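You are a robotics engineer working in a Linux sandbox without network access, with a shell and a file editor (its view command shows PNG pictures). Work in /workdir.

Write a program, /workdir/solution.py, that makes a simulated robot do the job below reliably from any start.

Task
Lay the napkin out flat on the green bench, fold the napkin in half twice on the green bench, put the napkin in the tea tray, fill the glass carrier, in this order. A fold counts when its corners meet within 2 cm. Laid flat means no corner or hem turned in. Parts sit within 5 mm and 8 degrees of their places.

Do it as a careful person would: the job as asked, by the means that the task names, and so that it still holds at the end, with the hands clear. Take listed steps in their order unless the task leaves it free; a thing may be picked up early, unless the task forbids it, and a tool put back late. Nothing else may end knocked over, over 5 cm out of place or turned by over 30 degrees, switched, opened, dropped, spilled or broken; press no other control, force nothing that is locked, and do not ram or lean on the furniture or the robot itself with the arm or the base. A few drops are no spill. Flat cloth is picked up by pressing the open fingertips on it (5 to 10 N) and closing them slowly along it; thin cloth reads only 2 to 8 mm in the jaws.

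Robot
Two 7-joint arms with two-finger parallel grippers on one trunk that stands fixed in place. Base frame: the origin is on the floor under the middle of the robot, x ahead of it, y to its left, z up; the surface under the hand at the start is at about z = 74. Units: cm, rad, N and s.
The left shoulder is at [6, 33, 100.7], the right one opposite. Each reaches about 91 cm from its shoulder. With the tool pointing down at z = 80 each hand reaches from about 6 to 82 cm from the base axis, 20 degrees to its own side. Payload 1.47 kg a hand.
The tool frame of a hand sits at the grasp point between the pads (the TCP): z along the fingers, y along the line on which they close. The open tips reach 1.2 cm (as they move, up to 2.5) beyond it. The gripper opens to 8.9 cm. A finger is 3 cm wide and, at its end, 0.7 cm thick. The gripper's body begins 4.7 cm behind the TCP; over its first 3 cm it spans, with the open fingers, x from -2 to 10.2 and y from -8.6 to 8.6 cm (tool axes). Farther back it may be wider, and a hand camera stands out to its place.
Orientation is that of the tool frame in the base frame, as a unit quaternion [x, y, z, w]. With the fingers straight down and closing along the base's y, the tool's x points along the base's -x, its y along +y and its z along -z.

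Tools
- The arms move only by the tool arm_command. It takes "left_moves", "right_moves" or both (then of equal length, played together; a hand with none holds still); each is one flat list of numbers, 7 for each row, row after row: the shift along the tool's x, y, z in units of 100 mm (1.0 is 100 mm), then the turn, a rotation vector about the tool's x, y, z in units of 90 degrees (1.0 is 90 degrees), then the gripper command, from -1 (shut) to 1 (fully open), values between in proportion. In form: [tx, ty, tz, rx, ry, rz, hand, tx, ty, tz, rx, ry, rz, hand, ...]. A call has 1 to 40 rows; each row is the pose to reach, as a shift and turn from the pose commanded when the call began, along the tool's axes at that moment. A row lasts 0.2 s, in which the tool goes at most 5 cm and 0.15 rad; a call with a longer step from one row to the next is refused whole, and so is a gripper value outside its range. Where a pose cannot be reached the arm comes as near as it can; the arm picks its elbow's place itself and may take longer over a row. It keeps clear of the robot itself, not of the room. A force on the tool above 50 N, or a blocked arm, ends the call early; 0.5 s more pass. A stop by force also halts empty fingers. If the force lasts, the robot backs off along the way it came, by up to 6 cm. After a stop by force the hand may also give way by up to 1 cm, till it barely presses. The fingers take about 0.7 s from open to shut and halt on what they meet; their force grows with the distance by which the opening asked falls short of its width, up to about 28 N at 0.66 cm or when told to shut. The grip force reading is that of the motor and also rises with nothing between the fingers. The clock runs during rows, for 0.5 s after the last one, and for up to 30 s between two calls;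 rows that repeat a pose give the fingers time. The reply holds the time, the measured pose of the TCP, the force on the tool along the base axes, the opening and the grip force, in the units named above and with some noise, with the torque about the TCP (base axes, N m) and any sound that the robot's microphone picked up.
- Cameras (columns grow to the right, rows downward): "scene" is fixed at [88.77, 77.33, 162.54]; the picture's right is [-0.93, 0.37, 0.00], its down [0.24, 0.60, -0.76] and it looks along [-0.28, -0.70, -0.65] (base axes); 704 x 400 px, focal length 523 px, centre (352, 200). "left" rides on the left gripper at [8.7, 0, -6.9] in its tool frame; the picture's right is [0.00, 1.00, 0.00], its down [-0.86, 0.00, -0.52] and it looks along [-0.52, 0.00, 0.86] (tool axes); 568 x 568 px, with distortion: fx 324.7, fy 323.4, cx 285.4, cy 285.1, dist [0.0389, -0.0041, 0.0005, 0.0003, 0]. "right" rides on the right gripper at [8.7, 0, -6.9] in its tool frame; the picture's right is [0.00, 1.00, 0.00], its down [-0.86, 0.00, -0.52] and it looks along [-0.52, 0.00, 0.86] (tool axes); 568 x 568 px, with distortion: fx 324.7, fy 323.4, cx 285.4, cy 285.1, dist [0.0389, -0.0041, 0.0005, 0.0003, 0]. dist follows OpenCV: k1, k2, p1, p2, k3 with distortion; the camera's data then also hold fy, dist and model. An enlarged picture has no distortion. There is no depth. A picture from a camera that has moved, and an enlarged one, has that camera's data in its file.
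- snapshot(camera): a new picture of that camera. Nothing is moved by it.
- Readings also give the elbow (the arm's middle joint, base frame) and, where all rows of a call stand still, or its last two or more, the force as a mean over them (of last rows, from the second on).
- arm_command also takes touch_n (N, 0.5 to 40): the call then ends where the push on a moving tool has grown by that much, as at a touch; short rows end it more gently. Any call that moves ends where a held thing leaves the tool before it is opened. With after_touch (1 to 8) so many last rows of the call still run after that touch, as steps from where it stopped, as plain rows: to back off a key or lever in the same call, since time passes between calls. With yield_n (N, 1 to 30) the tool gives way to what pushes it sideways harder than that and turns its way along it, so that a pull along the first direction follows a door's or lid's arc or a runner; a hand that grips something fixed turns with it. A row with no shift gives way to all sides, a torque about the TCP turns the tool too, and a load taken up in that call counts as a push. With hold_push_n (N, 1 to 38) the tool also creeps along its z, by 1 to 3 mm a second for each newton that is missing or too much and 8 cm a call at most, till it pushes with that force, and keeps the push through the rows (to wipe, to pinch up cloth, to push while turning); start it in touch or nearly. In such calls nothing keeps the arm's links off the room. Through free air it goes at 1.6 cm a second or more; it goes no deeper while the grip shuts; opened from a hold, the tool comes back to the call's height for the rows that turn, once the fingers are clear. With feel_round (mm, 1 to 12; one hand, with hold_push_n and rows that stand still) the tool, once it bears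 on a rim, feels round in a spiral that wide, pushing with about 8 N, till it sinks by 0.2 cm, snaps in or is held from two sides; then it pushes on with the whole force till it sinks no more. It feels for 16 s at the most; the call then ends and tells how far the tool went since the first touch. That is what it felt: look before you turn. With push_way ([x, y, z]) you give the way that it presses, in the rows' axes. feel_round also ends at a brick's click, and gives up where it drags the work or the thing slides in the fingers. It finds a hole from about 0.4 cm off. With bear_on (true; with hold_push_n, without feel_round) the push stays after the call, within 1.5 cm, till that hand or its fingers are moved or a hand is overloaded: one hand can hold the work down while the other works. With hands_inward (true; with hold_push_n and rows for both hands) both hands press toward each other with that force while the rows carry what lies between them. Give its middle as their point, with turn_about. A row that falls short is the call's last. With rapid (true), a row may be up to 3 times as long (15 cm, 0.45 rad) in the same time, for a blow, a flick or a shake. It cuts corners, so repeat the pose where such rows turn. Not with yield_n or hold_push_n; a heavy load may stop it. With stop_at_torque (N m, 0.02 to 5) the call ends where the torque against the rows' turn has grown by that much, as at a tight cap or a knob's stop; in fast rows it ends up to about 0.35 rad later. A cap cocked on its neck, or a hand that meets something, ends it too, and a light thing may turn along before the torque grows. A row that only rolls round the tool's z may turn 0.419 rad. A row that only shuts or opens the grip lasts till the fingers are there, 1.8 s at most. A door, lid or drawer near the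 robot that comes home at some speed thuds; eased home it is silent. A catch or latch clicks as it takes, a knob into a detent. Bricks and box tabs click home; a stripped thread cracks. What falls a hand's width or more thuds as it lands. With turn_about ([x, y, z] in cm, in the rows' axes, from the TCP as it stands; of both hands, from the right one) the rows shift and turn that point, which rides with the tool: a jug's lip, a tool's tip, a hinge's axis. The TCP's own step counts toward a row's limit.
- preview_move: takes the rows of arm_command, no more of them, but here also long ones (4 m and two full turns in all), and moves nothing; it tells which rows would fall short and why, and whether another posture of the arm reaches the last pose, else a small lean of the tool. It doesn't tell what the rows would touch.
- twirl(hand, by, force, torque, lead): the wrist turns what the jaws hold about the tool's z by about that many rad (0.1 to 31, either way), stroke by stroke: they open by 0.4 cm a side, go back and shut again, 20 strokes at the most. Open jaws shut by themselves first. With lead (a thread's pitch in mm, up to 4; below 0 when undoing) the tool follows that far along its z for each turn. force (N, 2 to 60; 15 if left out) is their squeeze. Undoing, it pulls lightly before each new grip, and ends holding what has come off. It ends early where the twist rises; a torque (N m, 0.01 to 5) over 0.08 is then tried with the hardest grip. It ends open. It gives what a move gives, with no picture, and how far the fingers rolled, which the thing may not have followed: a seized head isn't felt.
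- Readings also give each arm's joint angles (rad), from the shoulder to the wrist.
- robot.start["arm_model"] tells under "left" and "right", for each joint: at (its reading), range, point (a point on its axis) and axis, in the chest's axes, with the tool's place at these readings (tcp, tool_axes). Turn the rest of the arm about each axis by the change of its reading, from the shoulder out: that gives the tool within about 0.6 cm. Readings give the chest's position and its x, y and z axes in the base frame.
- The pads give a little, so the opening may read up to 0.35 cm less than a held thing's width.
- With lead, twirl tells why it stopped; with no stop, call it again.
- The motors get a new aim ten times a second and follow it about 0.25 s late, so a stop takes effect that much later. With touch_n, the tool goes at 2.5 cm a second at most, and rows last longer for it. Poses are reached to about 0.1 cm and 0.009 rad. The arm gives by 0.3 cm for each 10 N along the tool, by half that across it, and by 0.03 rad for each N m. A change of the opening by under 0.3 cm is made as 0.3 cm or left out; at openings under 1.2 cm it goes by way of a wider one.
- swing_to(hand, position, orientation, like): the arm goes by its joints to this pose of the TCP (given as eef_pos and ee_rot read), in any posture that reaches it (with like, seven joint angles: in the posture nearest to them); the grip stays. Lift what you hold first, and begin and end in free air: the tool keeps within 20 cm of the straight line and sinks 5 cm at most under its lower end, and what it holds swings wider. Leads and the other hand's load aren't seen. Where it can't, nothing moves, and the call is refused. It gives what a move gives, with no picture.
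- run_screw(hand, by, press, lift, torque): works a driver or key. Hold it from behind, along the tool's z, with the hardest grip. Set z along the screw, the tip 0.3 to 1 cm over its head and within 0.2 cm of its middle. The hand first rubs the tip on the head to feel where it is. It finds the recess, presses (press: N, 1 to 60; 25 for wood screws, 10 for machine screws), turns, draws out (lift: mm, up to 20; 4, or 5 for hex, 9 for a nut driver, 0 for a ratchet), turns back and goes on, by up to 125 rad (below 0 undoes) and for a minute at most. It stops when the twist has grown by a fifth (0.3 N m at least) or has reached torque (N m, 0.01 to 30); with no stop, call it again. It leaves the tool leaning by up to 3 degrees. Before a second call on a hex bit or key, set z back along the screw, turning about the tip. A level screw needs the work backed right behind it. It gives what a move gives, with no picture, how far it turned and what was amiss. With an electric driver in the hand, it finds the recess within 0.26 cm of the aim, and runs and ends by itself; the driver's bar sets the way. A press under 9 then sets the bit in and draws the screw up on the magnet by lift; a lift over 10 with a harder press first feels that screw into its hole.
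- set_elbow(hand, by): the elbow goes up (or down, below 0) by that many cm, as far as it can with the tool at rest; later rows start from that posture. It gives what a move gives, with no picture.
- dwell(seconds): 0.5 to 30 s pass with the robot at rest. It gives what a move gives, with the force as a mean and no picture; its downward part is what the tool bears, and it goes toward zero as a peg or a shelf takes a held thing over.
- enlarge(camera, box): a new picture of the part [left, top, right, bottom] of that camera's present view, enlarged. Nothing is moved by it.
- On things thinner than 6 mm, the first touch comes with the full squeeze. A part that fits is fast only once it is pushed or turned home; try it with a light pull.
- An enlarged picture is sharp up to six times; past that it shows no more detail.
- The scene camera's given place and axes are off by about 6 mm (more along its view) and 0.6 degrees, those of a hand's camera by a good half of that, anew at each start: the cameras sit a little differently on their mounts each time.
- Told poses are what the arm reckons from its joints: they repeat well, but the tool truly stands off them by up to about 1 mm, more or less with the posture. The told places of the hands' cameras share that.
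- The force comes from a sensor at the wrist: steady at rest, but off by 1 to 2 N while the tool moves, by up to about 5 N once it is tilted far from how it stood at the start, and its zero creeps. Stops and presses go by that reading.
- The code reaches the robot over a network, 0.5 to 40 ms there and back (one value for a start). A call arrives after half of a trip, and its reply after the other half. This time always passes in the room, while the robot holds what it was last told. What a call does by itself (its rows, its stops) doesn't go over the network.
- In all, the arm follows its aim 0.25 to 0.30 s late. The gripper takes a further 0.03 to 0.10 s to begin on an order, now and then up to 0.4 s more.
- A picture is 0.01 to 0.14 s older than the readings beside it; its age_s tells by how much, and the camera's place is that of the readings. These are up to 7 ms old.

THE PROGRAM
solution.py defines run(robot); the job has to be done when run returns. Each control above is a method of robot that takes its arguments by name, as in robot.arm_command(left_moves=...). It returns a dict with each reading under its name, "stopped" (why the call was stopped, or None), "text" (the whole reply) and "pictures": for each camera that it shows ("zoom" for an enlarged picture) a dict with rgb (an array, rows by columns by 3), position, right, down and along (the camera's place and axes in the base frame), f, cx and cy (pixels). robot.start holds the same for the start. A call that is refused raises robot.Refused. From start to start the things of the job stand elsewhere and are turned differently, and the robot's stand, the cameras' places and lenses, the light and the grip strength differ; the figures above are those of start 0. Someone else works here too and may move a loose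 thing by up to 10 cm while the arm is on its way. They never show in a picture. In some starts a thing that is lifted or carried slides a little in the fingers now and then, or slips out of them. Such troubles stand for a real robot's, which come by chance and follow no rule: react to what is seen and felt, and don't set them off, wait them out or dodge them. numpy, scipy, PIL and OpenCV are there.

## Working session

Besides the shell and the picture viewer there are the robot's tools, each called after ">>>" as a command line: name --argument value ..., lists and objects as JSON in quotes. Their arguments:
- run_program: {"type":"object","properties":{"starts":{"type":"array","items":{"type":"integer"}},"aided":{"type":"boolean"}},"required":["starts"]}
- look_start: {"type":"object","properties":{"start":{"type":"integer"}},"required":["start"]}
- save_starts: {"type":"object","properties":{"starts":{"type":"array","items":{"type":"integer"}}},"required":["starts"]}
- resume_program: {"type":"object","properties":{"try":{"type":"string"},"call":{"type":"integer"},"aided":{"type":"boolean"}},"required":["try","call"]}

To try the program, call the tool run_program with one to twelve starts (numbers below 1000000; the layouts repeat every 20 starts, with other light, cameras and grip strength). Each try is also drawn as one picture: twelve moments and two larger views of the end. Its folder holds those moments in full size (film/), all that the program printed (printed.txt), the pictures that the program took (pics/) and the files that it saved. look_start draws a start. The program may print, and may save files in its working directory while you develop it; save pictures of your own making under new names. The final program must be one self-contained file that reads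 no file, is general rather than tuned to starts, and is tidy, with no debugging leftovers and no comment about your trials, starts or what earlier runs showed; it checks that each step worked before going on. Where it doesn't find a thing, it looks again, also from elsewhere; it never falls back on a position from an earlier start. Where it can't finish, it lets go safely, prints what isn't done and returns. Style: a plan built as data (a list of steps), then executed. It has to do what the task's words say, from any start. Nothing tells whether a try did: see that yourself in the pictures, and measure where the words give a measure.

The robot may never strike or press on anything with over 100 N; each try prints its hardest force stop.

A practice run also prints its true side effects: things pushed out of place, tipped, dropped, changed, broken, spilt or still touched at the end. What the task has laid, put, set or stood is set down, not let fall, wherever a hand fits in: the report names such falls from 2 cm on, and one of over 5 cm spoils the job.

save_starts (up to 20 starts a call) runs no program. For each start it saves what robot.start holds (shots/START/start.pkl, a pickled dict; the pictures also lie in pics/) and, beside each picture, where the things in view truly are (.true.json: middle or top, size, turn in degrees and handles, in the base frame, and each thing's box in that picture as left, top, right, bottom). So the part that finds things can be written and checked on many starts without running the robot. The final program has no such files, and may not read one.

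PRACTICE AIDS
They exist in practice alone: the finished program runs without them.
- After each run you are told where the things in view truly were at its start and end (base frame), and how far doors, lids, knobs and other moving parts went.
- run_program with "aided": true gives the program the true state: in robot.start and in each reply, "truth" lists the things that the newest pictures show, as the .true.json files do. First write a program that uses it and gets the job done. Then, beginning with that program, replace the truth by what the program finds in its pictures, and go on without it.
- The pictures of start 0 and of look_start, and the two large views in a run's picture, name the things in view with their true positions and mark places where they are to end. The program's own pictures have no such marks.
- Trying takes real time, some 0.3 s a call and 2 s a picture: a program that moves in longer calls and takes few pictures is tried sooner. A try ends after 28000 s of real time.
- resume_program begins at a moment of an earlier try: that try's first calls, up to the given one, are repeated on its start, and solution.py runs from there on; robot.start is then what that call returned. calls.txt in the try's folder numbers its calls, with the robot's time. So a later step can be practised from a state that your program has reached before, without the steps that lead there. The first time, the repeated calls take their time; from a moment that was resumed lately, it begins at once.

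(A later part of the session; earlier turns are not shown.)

View /workdir/viz/b.jpg

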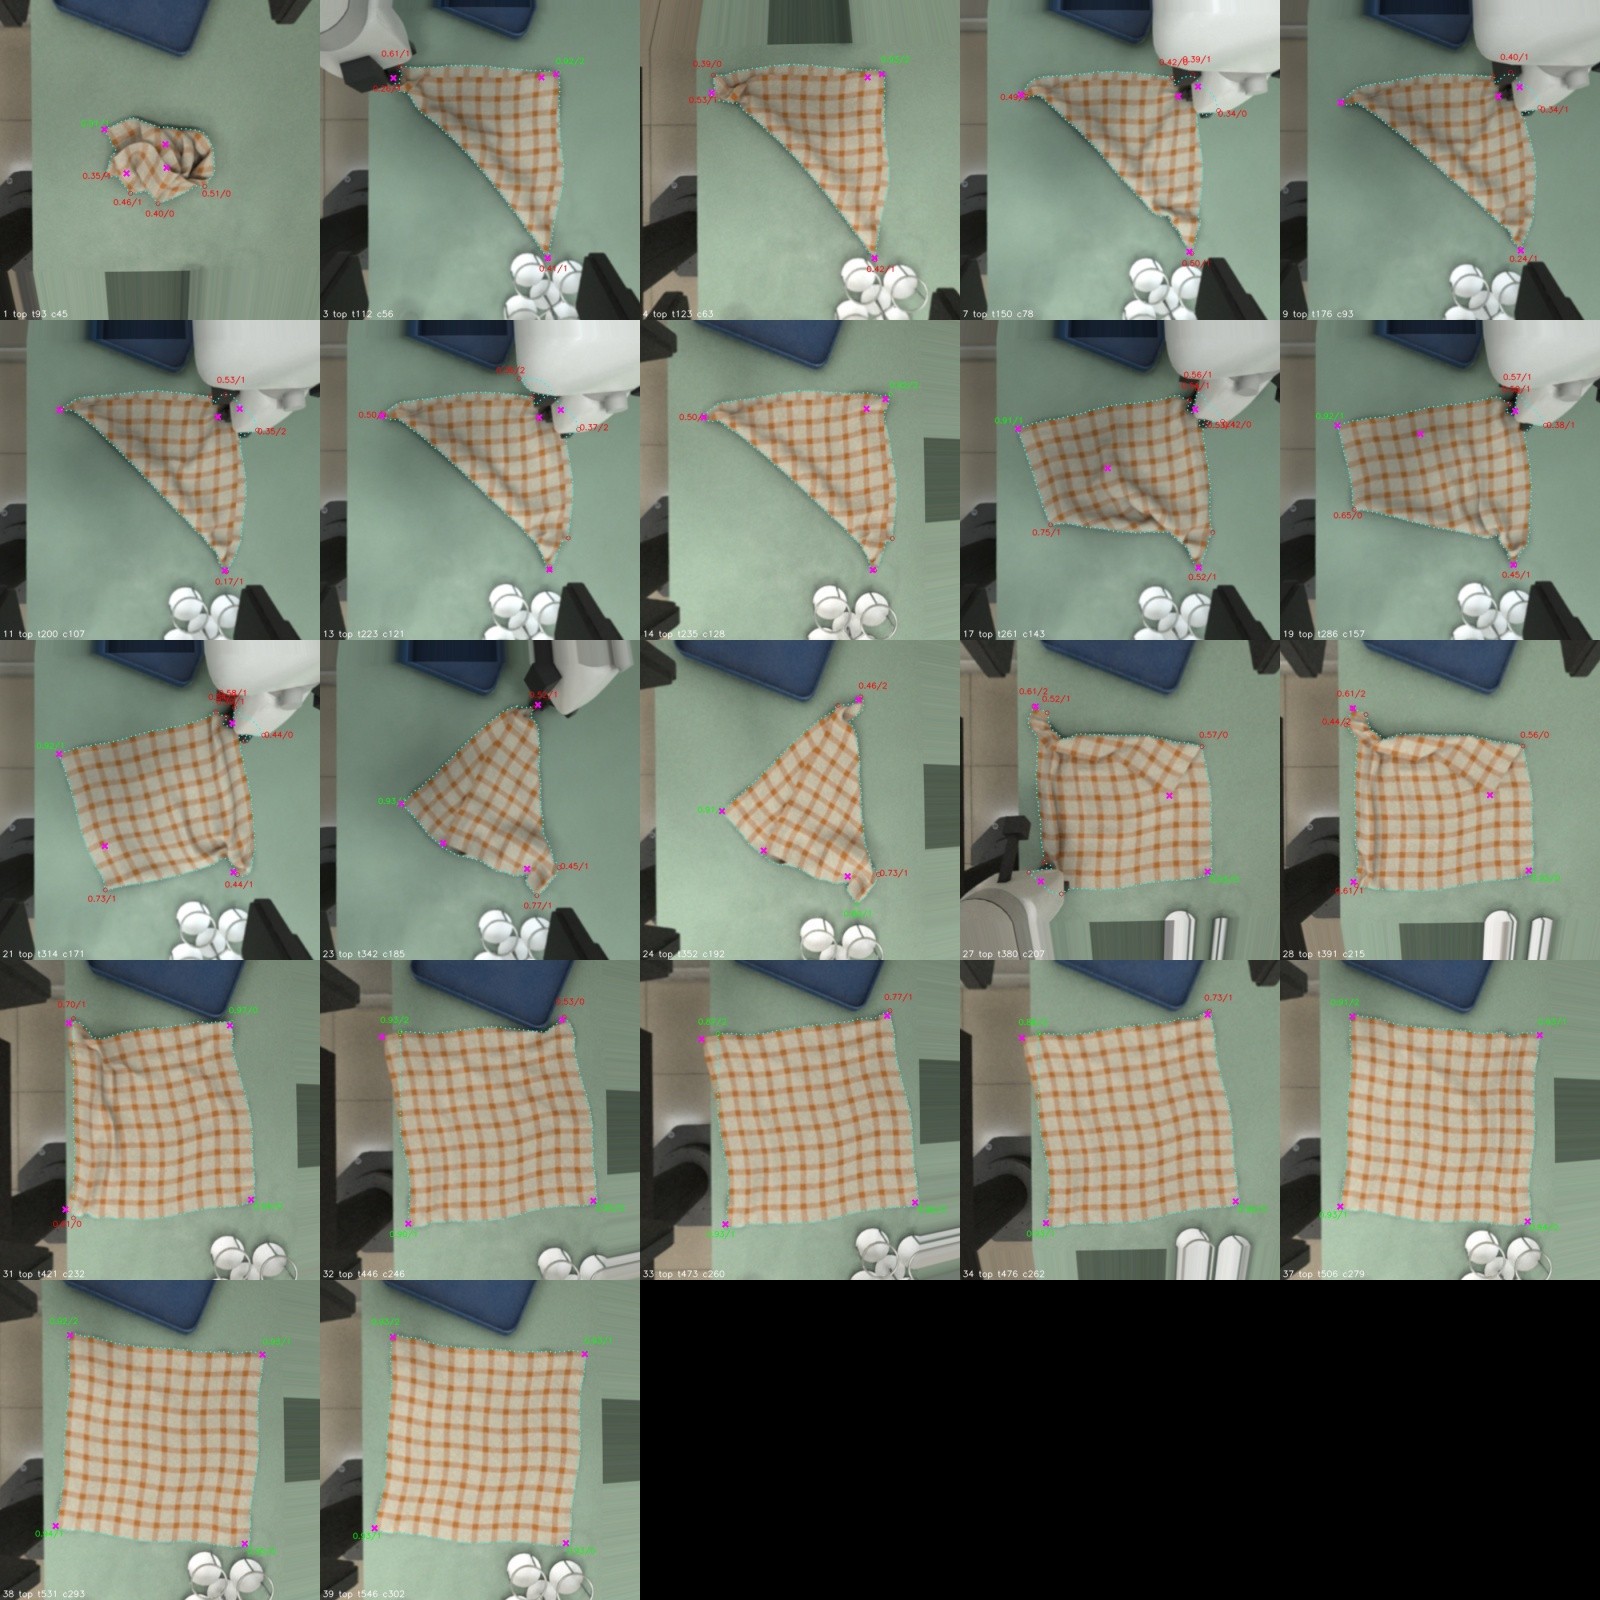

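View /workdir/viz/a.jpg

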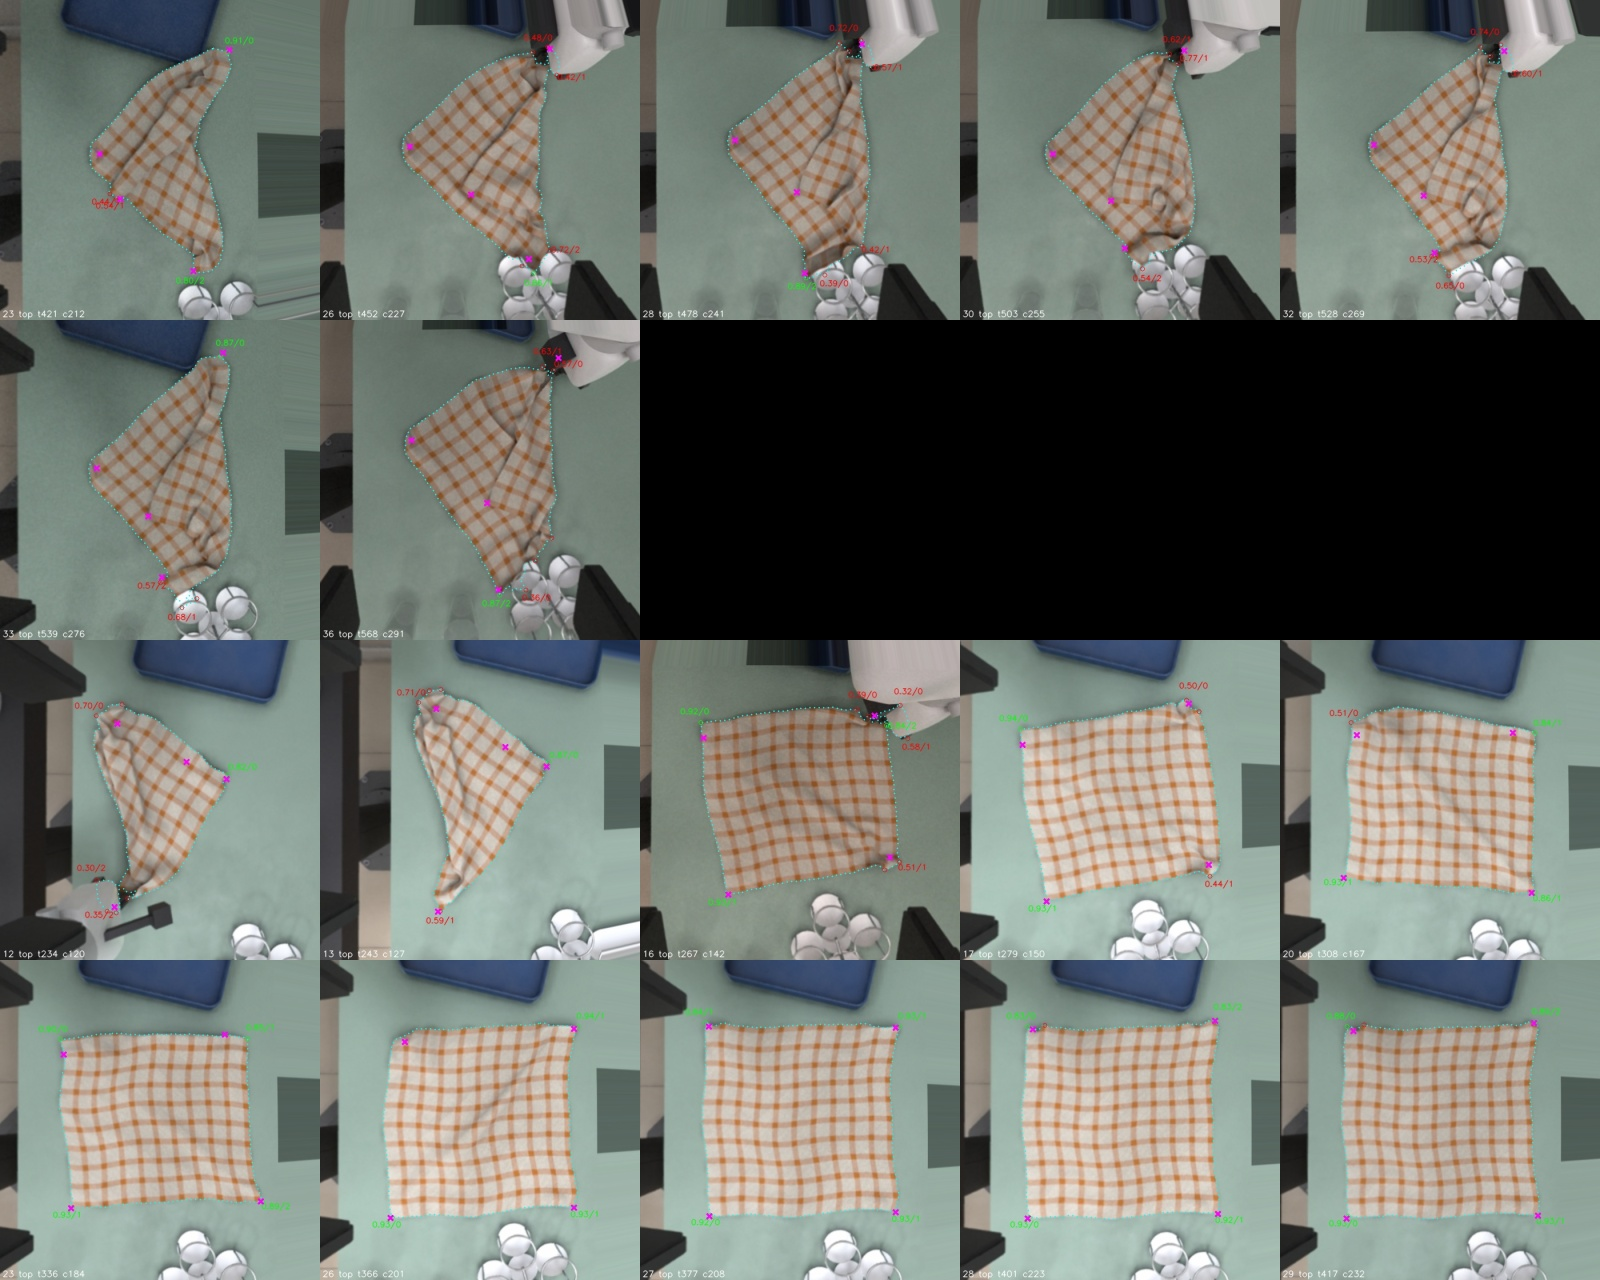

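```bash
cd /workdir; wc -l parts/*; cat parts/p8_napkin.py
```

```text
    90 parts/p1_geometry.py
    90 parts/p2_view.py
   247 parts/p3_cloth.py
   160 parts/p4_things.py
   341 parts/p5_arms.py
   190 parts/p6_bench.py
   205 parts/p7_pinch.py
   365 parts/p8_napkin.py
   230 parts/p9_fold.py
   173 parts/pa_glasses.py
    64 parts/pb_plan.py
  2155 total
# ---------------------------------------------------------------- laying the napkin out
BACK = 0.7          # a hand lands this far inward, so that the cloth outside its fingers is not turned under


@dataclass
class Lay:
    """A way to lay the napkin down: the holds, the heading of the drag and the hands' yaws in it."""
    holds: dict
    cost: float
    by_hem: bool = False    # whether the holds are the two ends of one hem
    way: float = None
    yaws: dict = None


def are_neighbours(a, b):
    """Whether two tips look like the two ends of one hem."""
    return (None not in (a.missing, b.missing) or None not in (a.shared, b.shared)
            or a.is_corner and b.is_corner and sum(a.stripes + b.stripes) % 2 == 1
            and 20 < norm(a.xy - b.xy) < NAPKIN + 2.5)


def shared_hem(tip, other):
    """Which hem of a corner leads to its neighbour: by the stripes, or else by the way that it points."""
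    if tip.shared is not None:
        return tip.shared
    if tip.missing is None and sum(tip.stripes) == 1:
        return tip.stripes.index(sum(other.stripes) // 2)
    return min((0, 1), key=lambda side: abs(wrap(heading(other.xy - tip.xy) - tip.hems[side])))


class Spreader:
    """Lifts the napkin by the best corners in sight and drags it down onto the bench, till it lies flat."""

    def __init__(self, arms, bench):
        self.arms, self.bench, self.fingers = arms, bench, Fingers(arms, bench)
        self.held = {}              # the holds that hands still have
        self.failed = []            # the hands and tips of pinches that came to nothing
        self.used = []              # where the hands let go after the last lay by a hem
        self.repeats = 0            # how often in a row that hem was used
        self.flings = 0             # how often the napkin was laid down since it was last let go
        self.touches = []           # what was done to smooth it since then
        self.centre, self.turn = None, 0.0

    def lay_flat(self):
        self.held, self.touches = self.fingers.still_held(self.held), []
        for attempt in range(70):
            cloth = self.bench.see_napkin("left" if "right" in self.held else "right", whole=not self.held)
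            self.centre, self.turn = self.bench.free_spot()
            remedy = self.remedy(cloth, slack=0.9 + 0.02 * max(0, attempt - 20))
            trace("REMEDY", remedy and remedy.__name__, self.touches.count(remedy))  # DBG
            if remedy is None:
                return
            if DBG["t"] > EXP["until"]: break  # DBG
            if remedy == self.lay_anew or self.touches.count(remedy) == 2:
                self.lay_anew(cloth)
            else:
                self.touches.append(remedy)
                remedy(cloth)
        raise Failure("the napkin did not come to lie flat")

    def remedy(self, cloth, slack):
        """What the napkin needs next; None if it lies flat, square and clear of other things."""
        if self.held or cloth.area < 0.88 * NAPKIN ** 2 or cloth.worst_corner().missing > 2.9:
            return self.lay_anew
        trace("   worst", cloth.worst_corner().due, cloth.worst_corner().missing, bool(cloth.weave))  # DBG
        if cloth.worst_corner().missing > slack:
            return self.unroll
        middle, turn, _ = cloth.frame(0)
        posts = self.bench.posts()
        crowded = (square_distance(posts[:, :2], middle, turn, NAPKIN / 2) < posts[:, 2]).any()
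        if crowded and abs((self.centre - middle) @ unit(turn + 90)) > 1.0:
            return self.draw_aside
        if self.square_up not in self.touches or slack < cloth.stray() < 1.5:
            return self.square_up
        if cloth.stray() > slack:
            return self.lay_anew
        trace("   skew", cloth.weave.skew)  # DBG
        return self.unshear if abs(cloth.weave.skew) > 0.6 and self.touches.count(self.unshear) < 2 else None

    def lay_anew(self, cloth):
        """Take the next step toward having the napkin by two corners and laying it down."""
        self.touches = []
        lay = self.cheapest(self.pairs(cloth), cloth)
        if self.held and self.flings < 2 and not (lay and lay.by_hem):
            self.lay_by_one()
        elif lay and self.flings < 7 and all(lay.holds.get(hand) is self.held[hand] for hand in self.held):
            self.take_and_lay(lay)
        elif self.held:
            self.let_go(self.held)
        else:
            raise Failure("no part of the napkin is in reach")

    def unfold(self, cloth, upper, other, aside=None):
        """Lay a folded napkin down open by two corners, after taking the upper one aside if it covers the other."""
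        self.centre, self.turn = self.bench.free_spot()
        if aside is not None:
            upper = self.peel(upper, aside)
        lay = upper and self.cheapest([(0.0, upper, other)], cloth)
        if lay and all(lay.holds[hand] is hold for hand, hold in self.held.items()):
            self.take_and_lay(lay)
        self.held = {hand: replace(hold, tip=replace(hold.tip, shared=None)) for hand, hold in self.held.items()}

    def peel(self, tip, aside):
        """Pinch the top layer's corner with the right hand and take it aside. Returns it as it is then, or None."""
        for deeper in (0.0, 1.0, 2.0):
            holds = self.fingers.options("right", replace(tip, xy=tip.xy - deeper * unit(tip.outward)))
            hold = max((hold for hold in holds if hold.way == tip.hems[0] + 180),
                       key=lambda hold: hold.pose.yaw, default=None)
            if hold and self.fingers.approach({"right": hold}) and self.fingers.pinch({"right": hold}):
                self.held = {"right": hold}
                self.arms.move({"right": self.arms.pose("right").over(6)},
                               {"right": tips_pose("right", aside, 12, hold.pose.yaw - 90)}, step=3.5)
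                trace_truth("   peeled")  # DBG
                self.note_holds()
                break
        return self.held["right"].tip if self.held else None

    def let_go(self, hands, pull=0.0):
        self.fingers.iron({hand: self.held.pop(hand) for hand in list(hands)}, pull)
        self.flings *= bool(self.held)

    def note_holds(self):
        self.held = {hand: hold.carried_to(self.arms.pose(hand))
                     for hand, hold in self.fingers.still_held(self.held).items()}

    def take_and_lay(self, lay):
        new = {hand: hold for hand, hold in lay.holds.items() if hand not in self.held}
        self.repeats = self.repeats + 1 if self.is_used(lay.holds) else 1
        reached = self.fingers.approach(new)
        aimed = {hand: self.fingers.aim(hand, hold) if reached else None for hand, hold in new.items()}
        if None not in aimed.values():
            self.held.update(self.fingers.pinch(aimed))
        self.note_holds()
        self.failed += [(hand, hold.tip.xy) for hand, hold in new.items() if hand not in self.held
                        and (aimed[hand] is None or None not in aimed.values())]
        if len(self.held) == len(lay.holds):
            self.failed, self.used = [], []
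            if len(lay.holds) == 1 or not self.lay_by_two(replace(lay, holds=self.held)) and self.held:
                self.lay_by_one()
            self.bench.napkin = self.centre

    def square_up(self, cloth):
        """Press on the corners, two at a time, and draw them out to those of a square."""
        tips = cloth.corners()
        corners = np.array([tip.xy for tip in tips])
        centre = corners.mean(0)
        turn = wrap(heading(corners - centre) - (135, 225, 315, 45)).mean()
        ahead = np.clip((self.centre - centre) @ unit(turn), -5, 5)
        goals = square(centre + ahead * unit(turn), turn, NAPKIN / 2 + 0.3)
        inward = square(0, turn, -1) * [[1.1 if tip.missing < 0.9 else 2.4] for tip in tips]
        for ends, way in [((0, 1), turn + 180), ((3, 2), turn)][::-1 if ahead > 0 else 1]:
            self.fingers.stroke({hand: (corners[end] + inward[end], goals[end] + inward[end] + 0.2 * unit(way))
                                 for hand, end in zip(HANDS, ends)})
            corners, ahead = corners + ahead * unit(turn), 0.0

    def unshear(self, cloth):
        """Draw out the shorter diagonal of the napkin."""
        corners, skew = cloth.weave.corners, cloth.weave.skew
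        ways = unit(heading(corners - corners.mean(0)))
        starts = corners - 4.5 * ways
        self.fingers.stroke({hand: (starts[end], starts[end] + (abs(skew) / 4 + 0.6) * ways[end])
                             for hand, end in zip(HANDS, (3, 1) if skew > 0 else (0, 2))}, 6)

    def unroll(self, cloth):
        """Wipe a corner that is turned in outward."""
        tip = cloth.worst_corner()
        way, length = heading(tip.due - cloth.centre), min(OPEN, 2 * tip.missing + 3.6)
        holds = [(hand, hold) for hand, turn in itertools.product(HANDS, (90, 270))
                 if (hold := self.fingers.pressing(hand, tip.due - length / 2 * unit(way), way + turn, length))]
        if holds:
            hand, hold = min(holds, key=lambda entry: entry[1].cost + abs(entry[1].pose.yaw - 150) / 200
                             + 0.5 * (entry[0] == "left"))
            trace("   wipe", hand, hold.pose.numbers, way)  # DBG
            self.fingers.wipe(hand, replace(hold, way=way))

    def draw_aside(self, cloth):
        """Slide the napkin sideways to its free spot, by two places of the hem that leads."""
        middle, turn, _ = cloth.frame(0)
        shift = (self.centre - middle) @ unit(turn + 90)
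        hand = "left" if shift > 0 else "right"
        for ahead in (9, -9):
            start = middle + ahead * unit(turn) + SIDE[hand] * (NAPKIN / 2 - 3.5) * unit(turn + 90)
            self.fingers.stroke({hand: (start, start + shift * unit(turn + 90))})

    def is_used(self, holds):
        return all(any(norm(hold.tip.xy - place) < 9 for place in self.used) for hold in holds.values())

    def pairs(self, cloth):
        """Pairs of tips to lift the napkin by, each with a price; a tip and None for one hand."""
        own = [hold.tip for hold in self.held.values()]
        tips = own + [tip for tip in cloth.tips() if all(norm(tip.xy - other.xy) > 9 for other in own)]
        if cloth.area > 0.72 * NAPKIN ** 2:
            corners = [next((tip for tip in own if norm(tip.xy - corner.xy) < 7), corner)
                       for corner in cloth.corners()]
            for a, b in zip(corners, np.roll(corners, 1)):
                alike = a.is_corner and b.is_corner and sum(a.stripes + b.stripes) % 2 == 0
                if are_neighbours(a, b):
                    yield a.doubt + b.doubt + 2 * alike + max(0.0, 32 - norm(a.xy - b.xy)) / 2, a, b
        for a, b in itertools.product([tip for tip in tips if tip.is_corner or tip in own], tips + cloth.edges()):
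            apart = norm(a.xy - b.xy)
            if are_neighbours(a, b):
                yield 2 + a.doubt + b.doubt + max(0.0, 32 - apart) / 3, a, b
            elif 25 < apart < 48:
                yield 16 + a.doubt + b.doubt / 2 + max(0.0, 36 - apart) / 3 + b.opening / 30, a, b
        for tip in [] if own else tips + cloth.edges():
            yield 30 + (tip.doubt if tip.is_corner else 20 - norm(tip.xy - cloth.centre) / 3), tip, None

    def cheapest(self, pairs, cloth):
        """The cheapest lay by one of these pairs that the arms can do, or None."""
        best = Lay({}, np.inf)
        for price, a, b in sorted(pairs, key=lambda pair: pair[0]):
            for ends in ((a, b), (b, a)):
                tips = {hand: tip for hand, tip in zip(HANDS, ends) if tip is not None}
                kept = {hand: hold for hand, hold in self.held.items() if tips[hand] is hold.tip}
                cost = price + 4 * ("right" not in tips) + 5 * (len(kept) < len(self.held))
                if b is not None:
                    swing = abs(wrap(heading(ends[0].xy - ends[1].xy) - 90))
                    cost += swing / 60 if swing < 150 else np.inf
                if cost >= best.cost:
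                    continue
                options = [[kept[hand]] if hand in kept else self.fingers.options(hand, tip)
                           for hand, tip in tips.items()]
                lays = [self.priced(dict(zip(tips, holds)), cost, cloth) for holds in itertools.product(*options)]
                for lay in sorted(lays, key=lambda lay: lay.cost):
                    if lay.cost < best.cost and (b is None or self.path(lay)):
                        best = lay
        if best.holds: trace("holds", best.cost, best.way, "hem" if best.by_hem else "any", {h: (k.tip.xy, round(k.tip.match, 2), k.tip.stripes, k.pose.numbers[3:6].round(), round(k.way)) for h, k in best.holds.items()}, best.yaws)  # DBG
        return best if best.holds else None

    def priced(self, holds, cost, cloth):
        """The lay that goes with some holds. Jaws that close across the hem would crease all of it."""
        cost += sum(hold.cost for hold in holds.values())
        cost += sum(6 for hand, place in self.failed if hand in holds and norm(holds[hand].tip.xy - place) < 2)
        # If a hem did not get the napkin open, it may be a fold that only looks like one.
        cost += (1.5 if cloth.area > 0.93 * NAPKIN ** 2 else 5.0) * self.repeats * self.is_used(holds)
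        if len(holds) == 1:
            return Lay(holds, cost)
        left, right = (holds[hand].tip for hand in HANDS)
        across, by_hem = 90 + wrap(heading(left.xy - right.xy) - 90), are_neighbours(left, right)
        inward = (cloth.centre - left.xy) @ unit(across - 90) > 0
        if by_hem and shared_hem(left, right) != shared_hem(right, left):
            inward = shared_hem(left, right) == 0
        way, yaws = self.turn + 180 * inward, {}
        cost += 2.5 * (inward and cloth.area > 0.8 * NAPKIN ** 2)       # the outward drag has the longer run-up
        for hand, tip, other, side in zip(HANDS, (left, right), (right, left), (1, -1)):
            turn = self.turn + 90 - across
            if by_hem:      # the corner's own hem turns into the line between the hands
                turn += wrap(heading(other.xy - tip.xy) - tip.hems[shared_hem(tip, other)])
            wanted = holds[hand].pose.yaw + turn
            limits = bearing(hand, self.centre + 13 * side * unit(self.turn + 90)) + np.array([42, 318])
            yaws[hand] = float(np.clip(wanted, *limits))
            cost += (abs(wanted - yaws[hand]) + abs(wrap(yaws[hand] - self.turn, 180))) / 30 + abs(turn) / 300
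        return Lay(holds, cost, by_hem, way, yaws)

    def path(self, lay, span=None):
        """The stops that lift the napkin by two holds and those that lay it down; None if there is no way."""
        holds, way, line = lay.holds, lay.way, self.turn + 90
        shut = {hand: hold.with_jaws(hold.pose, 0.0) for hand, hold in holds.items()}
        left, right = (shut[hand].tip[:2] for hand in HANDS)
        span = span or float(np.clip(norm(left - right) - 1.0, 20.0, 28.0))
        outside = np.array([turned(holds[hand].tip.xy - shut[hand].tip[:2], lay.yaws[hand] - shut[hand].yaw)
                            for hand in HANDS]) * lay.by_hem
        ahead, aside = np.clip(outside @ unit(way), 1.5, 4.0), -outside.mean(0) @ unit(line)
        length = 30.0 - ahead.mean() if lay.by_hem else 30.0
        offsets = {hand: side * span / 2 * unit(line) + (ahead.mean() - gap) * unit(way)
                   for hand, side, gap in zip(HANDS, (1, -1), ahead)}

        def poses(middle, height, turn=0.0, yaws=lay.yaws):
            return {hand: tips_pose(hand, middle + turned(offset, turn), height, yaws[hand])
                    for hand, offset in offsets.items()}

        for shift in sorted(np.arange(-3, 5, 0.5), key=abs):
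            end = self.centre + (NAPKIN / 2 - ahead.mean()) * unit(way) + (aside - shift) * unit(line)
            landing = {hand: self.landing(hand, holds[hand], end + offsets[hand], lay.yaws[hand]) for hand in holds}
            if None not in landing.values():
                break
        else:
            return None
        run = next((run for run in range(40, 26, -1) if (end - run * unit(way))[0] > 24 and all(
            within_reach(*entry) for entry in poses(end - run * unit(way), length + 3).items())), None)
        if run is None:
            return None
        rise = [{hand: leant_to_reach(hand, pose.over(12)) for hand, pose in shut.items()}]
        for share in (0.33, 0.66, 1):
            rise.append(poses(between((left + right) / 2, self.centre + aside * unit(line), share),
                              min(length + 5, between(18, 1.6 * length, share)),
                              (1 - share) * wrap(heading(left - right) - line),
                              {hand: between(shut[hand].yaw, lay.yaws[hand], share) for hand in holds}))
        # The hanging napkin is swung outward and drawn back fast, so that its lower hem lands trailing.
        swing = ((run, length + 3, max(2, round((run - 14) / 8.5))), (run - 11, length + 2, 1),
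                 (0.6 * run - 1, length - 9, 1), (0.2 * run + 5, 12, 1))
        down = [{**poses(end - rest * unit(way), height), "rows": rows, "step": 14.8}
                for rest, height, rows in swing]
        landed = {hand: pose.over(0.6).but(xy=pose.xy - BACK * holds[hand].outward(pose))
                  for hand, pose in landing.items()}
        down += [{**{hand: pose.over(4) for hand, pose in landing.items()}, "step": 2.5}, {**landed, "step": 1.2}]
        opened = {hand: hold.pose for hand, hold in holds.items()}
        coming = [{**opened, hand: leant_to_reach(hand, opened[hand].over(height))}
                  for hand in HANDS for height in (6, 18) if holds[HANDS[hand == "left"]] in self.held.values()
                  and hand not in self.held]
        if min(gap_between(stop) for stop in [opened, shut, *coming, *rise, down[0], landed]) < 2.0:
            return None
        self.run = run  # DBG
        return rise, down

    def landing(self, hand, hold, xy, yaw):
        """The pose, if any, in which a shut hand can press its pleat on the bench at xy and open."""
        opened = hold.with_jaws(Pose(*xy, 0, yaw, grip=0.0), hold.pose.grip + SPREAD)
        room = self.fingers.pressing(hand, opened.xy, yaw, opened.grip)
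        fits = room and abs(room.pose.yaw - yaw) < 1 and self.bench.surface(xy) == BENCH
        return hold.with_jaws(room.pose, 0.0) if fits else None

    def lay_by_two(self, lay):
        """Let the napkin hang from both hands, draw it taut and drag it down. False if that went wrong."""
        arms, line = self.arms, unit(self.turn + 90)
        path = self.path(lay)
        done = path is not None and not arms.move(*path[0]) and all(map(arms.holds, HANDS))
        if done:
            arms.move({hand: arms.pose(hand).but(xy=arms.pose(hand).xy + 7 * side * line)
                       for hand, side in zip(HANDS, (1, -1))}, step=1.0, touch_n=2.5)
            taut = (arms.pose("left").tip - arms.pose("right").tip)[:2] @ line
            trace("   taut", taut, "run", self.run, [arms.width(h) for h in HANDS])  # DBG
            trace_truth("   hung")  # DBG
            rise, down = self.path(lay, float(np.clip(taut - 0.8, 20.0, 31.0))) or path
            done = not arms.move(rise[-1], *down, fast=True) and all(map(arms.holds, HANDS))
            trace_truth("   laid %s" % [arms.pose(h).tip[:2].round(1) for h in HANDS])  # DBG
        self.note_holds()
        if done and lay.by_hem:
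            self.used = [hold.tip.xy for hold in self.held.values()]
            self.let_go(HANDS, BACK + 0.8)
        elif done:
            best = max(HANDS, key=lambda hand: self.held[hand].tip.match)
            self.flings += 2
            self.let_go([hand for hand in HANDS if hand != best or not self.held[best].tip.is_corner])
        elif len(self.held) == 2:
            self.fingers.give_up()
            self.held = {}
        return done

    def lay_by_one(self):
        """Let the napkin hang from one hand and drag it down slantwise, for the other hand to take."""
        (hand, hold), = self.held.items()
        arms, side = self.arms, SIDE[hand]
        other, length = HANDS[hand == "left"], 43.5
        way = self.turn + 180 - side * (28 if hand == "right" else 12)
        end = self.centre + 13.5 * unit(self.turn + 180) + side * (11 if hand == "right" else 6) * unit(self.turn + 90)
        yaw = hold.pose.yaw + wrap(way - hold.tip.outward + (0, 70, -70)[self.flings % 3])
        yaw = np.clip(yaw, *(bearing(hand, end) + np.array([50, 310])))
        self.flings += 1
        run = next((run for run in range(54, 30, -1)
                    if within_reach(hand, tips_pose(hand, end - run * unit(way), length + 1.5, yaw))), 30)
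        arms.park(other)
        start = arms.pose(hand)
        stopped = arms.move({hand: leant_to_reach(hand, start.but(z=start.z + 12))},
                            {hand: tips_pose(hand, self.centre, length + 4, yaw)}, step=7.0, fast=True)
        down = [{hand: tips_pose(hand, end - rest * unit(way), height, yaw), "step": step} for rest, height, step
                in ((run, length + 1.5, 11), (run / 2 + 2, length / 2 + 3, 11), (6, 6, 11), (0, 4, 2.5))]
        stopped = stopped or arms.move(*down, fast=True)
        trace_truth("   kite %s run %d" % (self.flings, run))  # DBG
        self.note_holds()
        if stopped:
            self.fingers.give_up()
            self.held = {}
```

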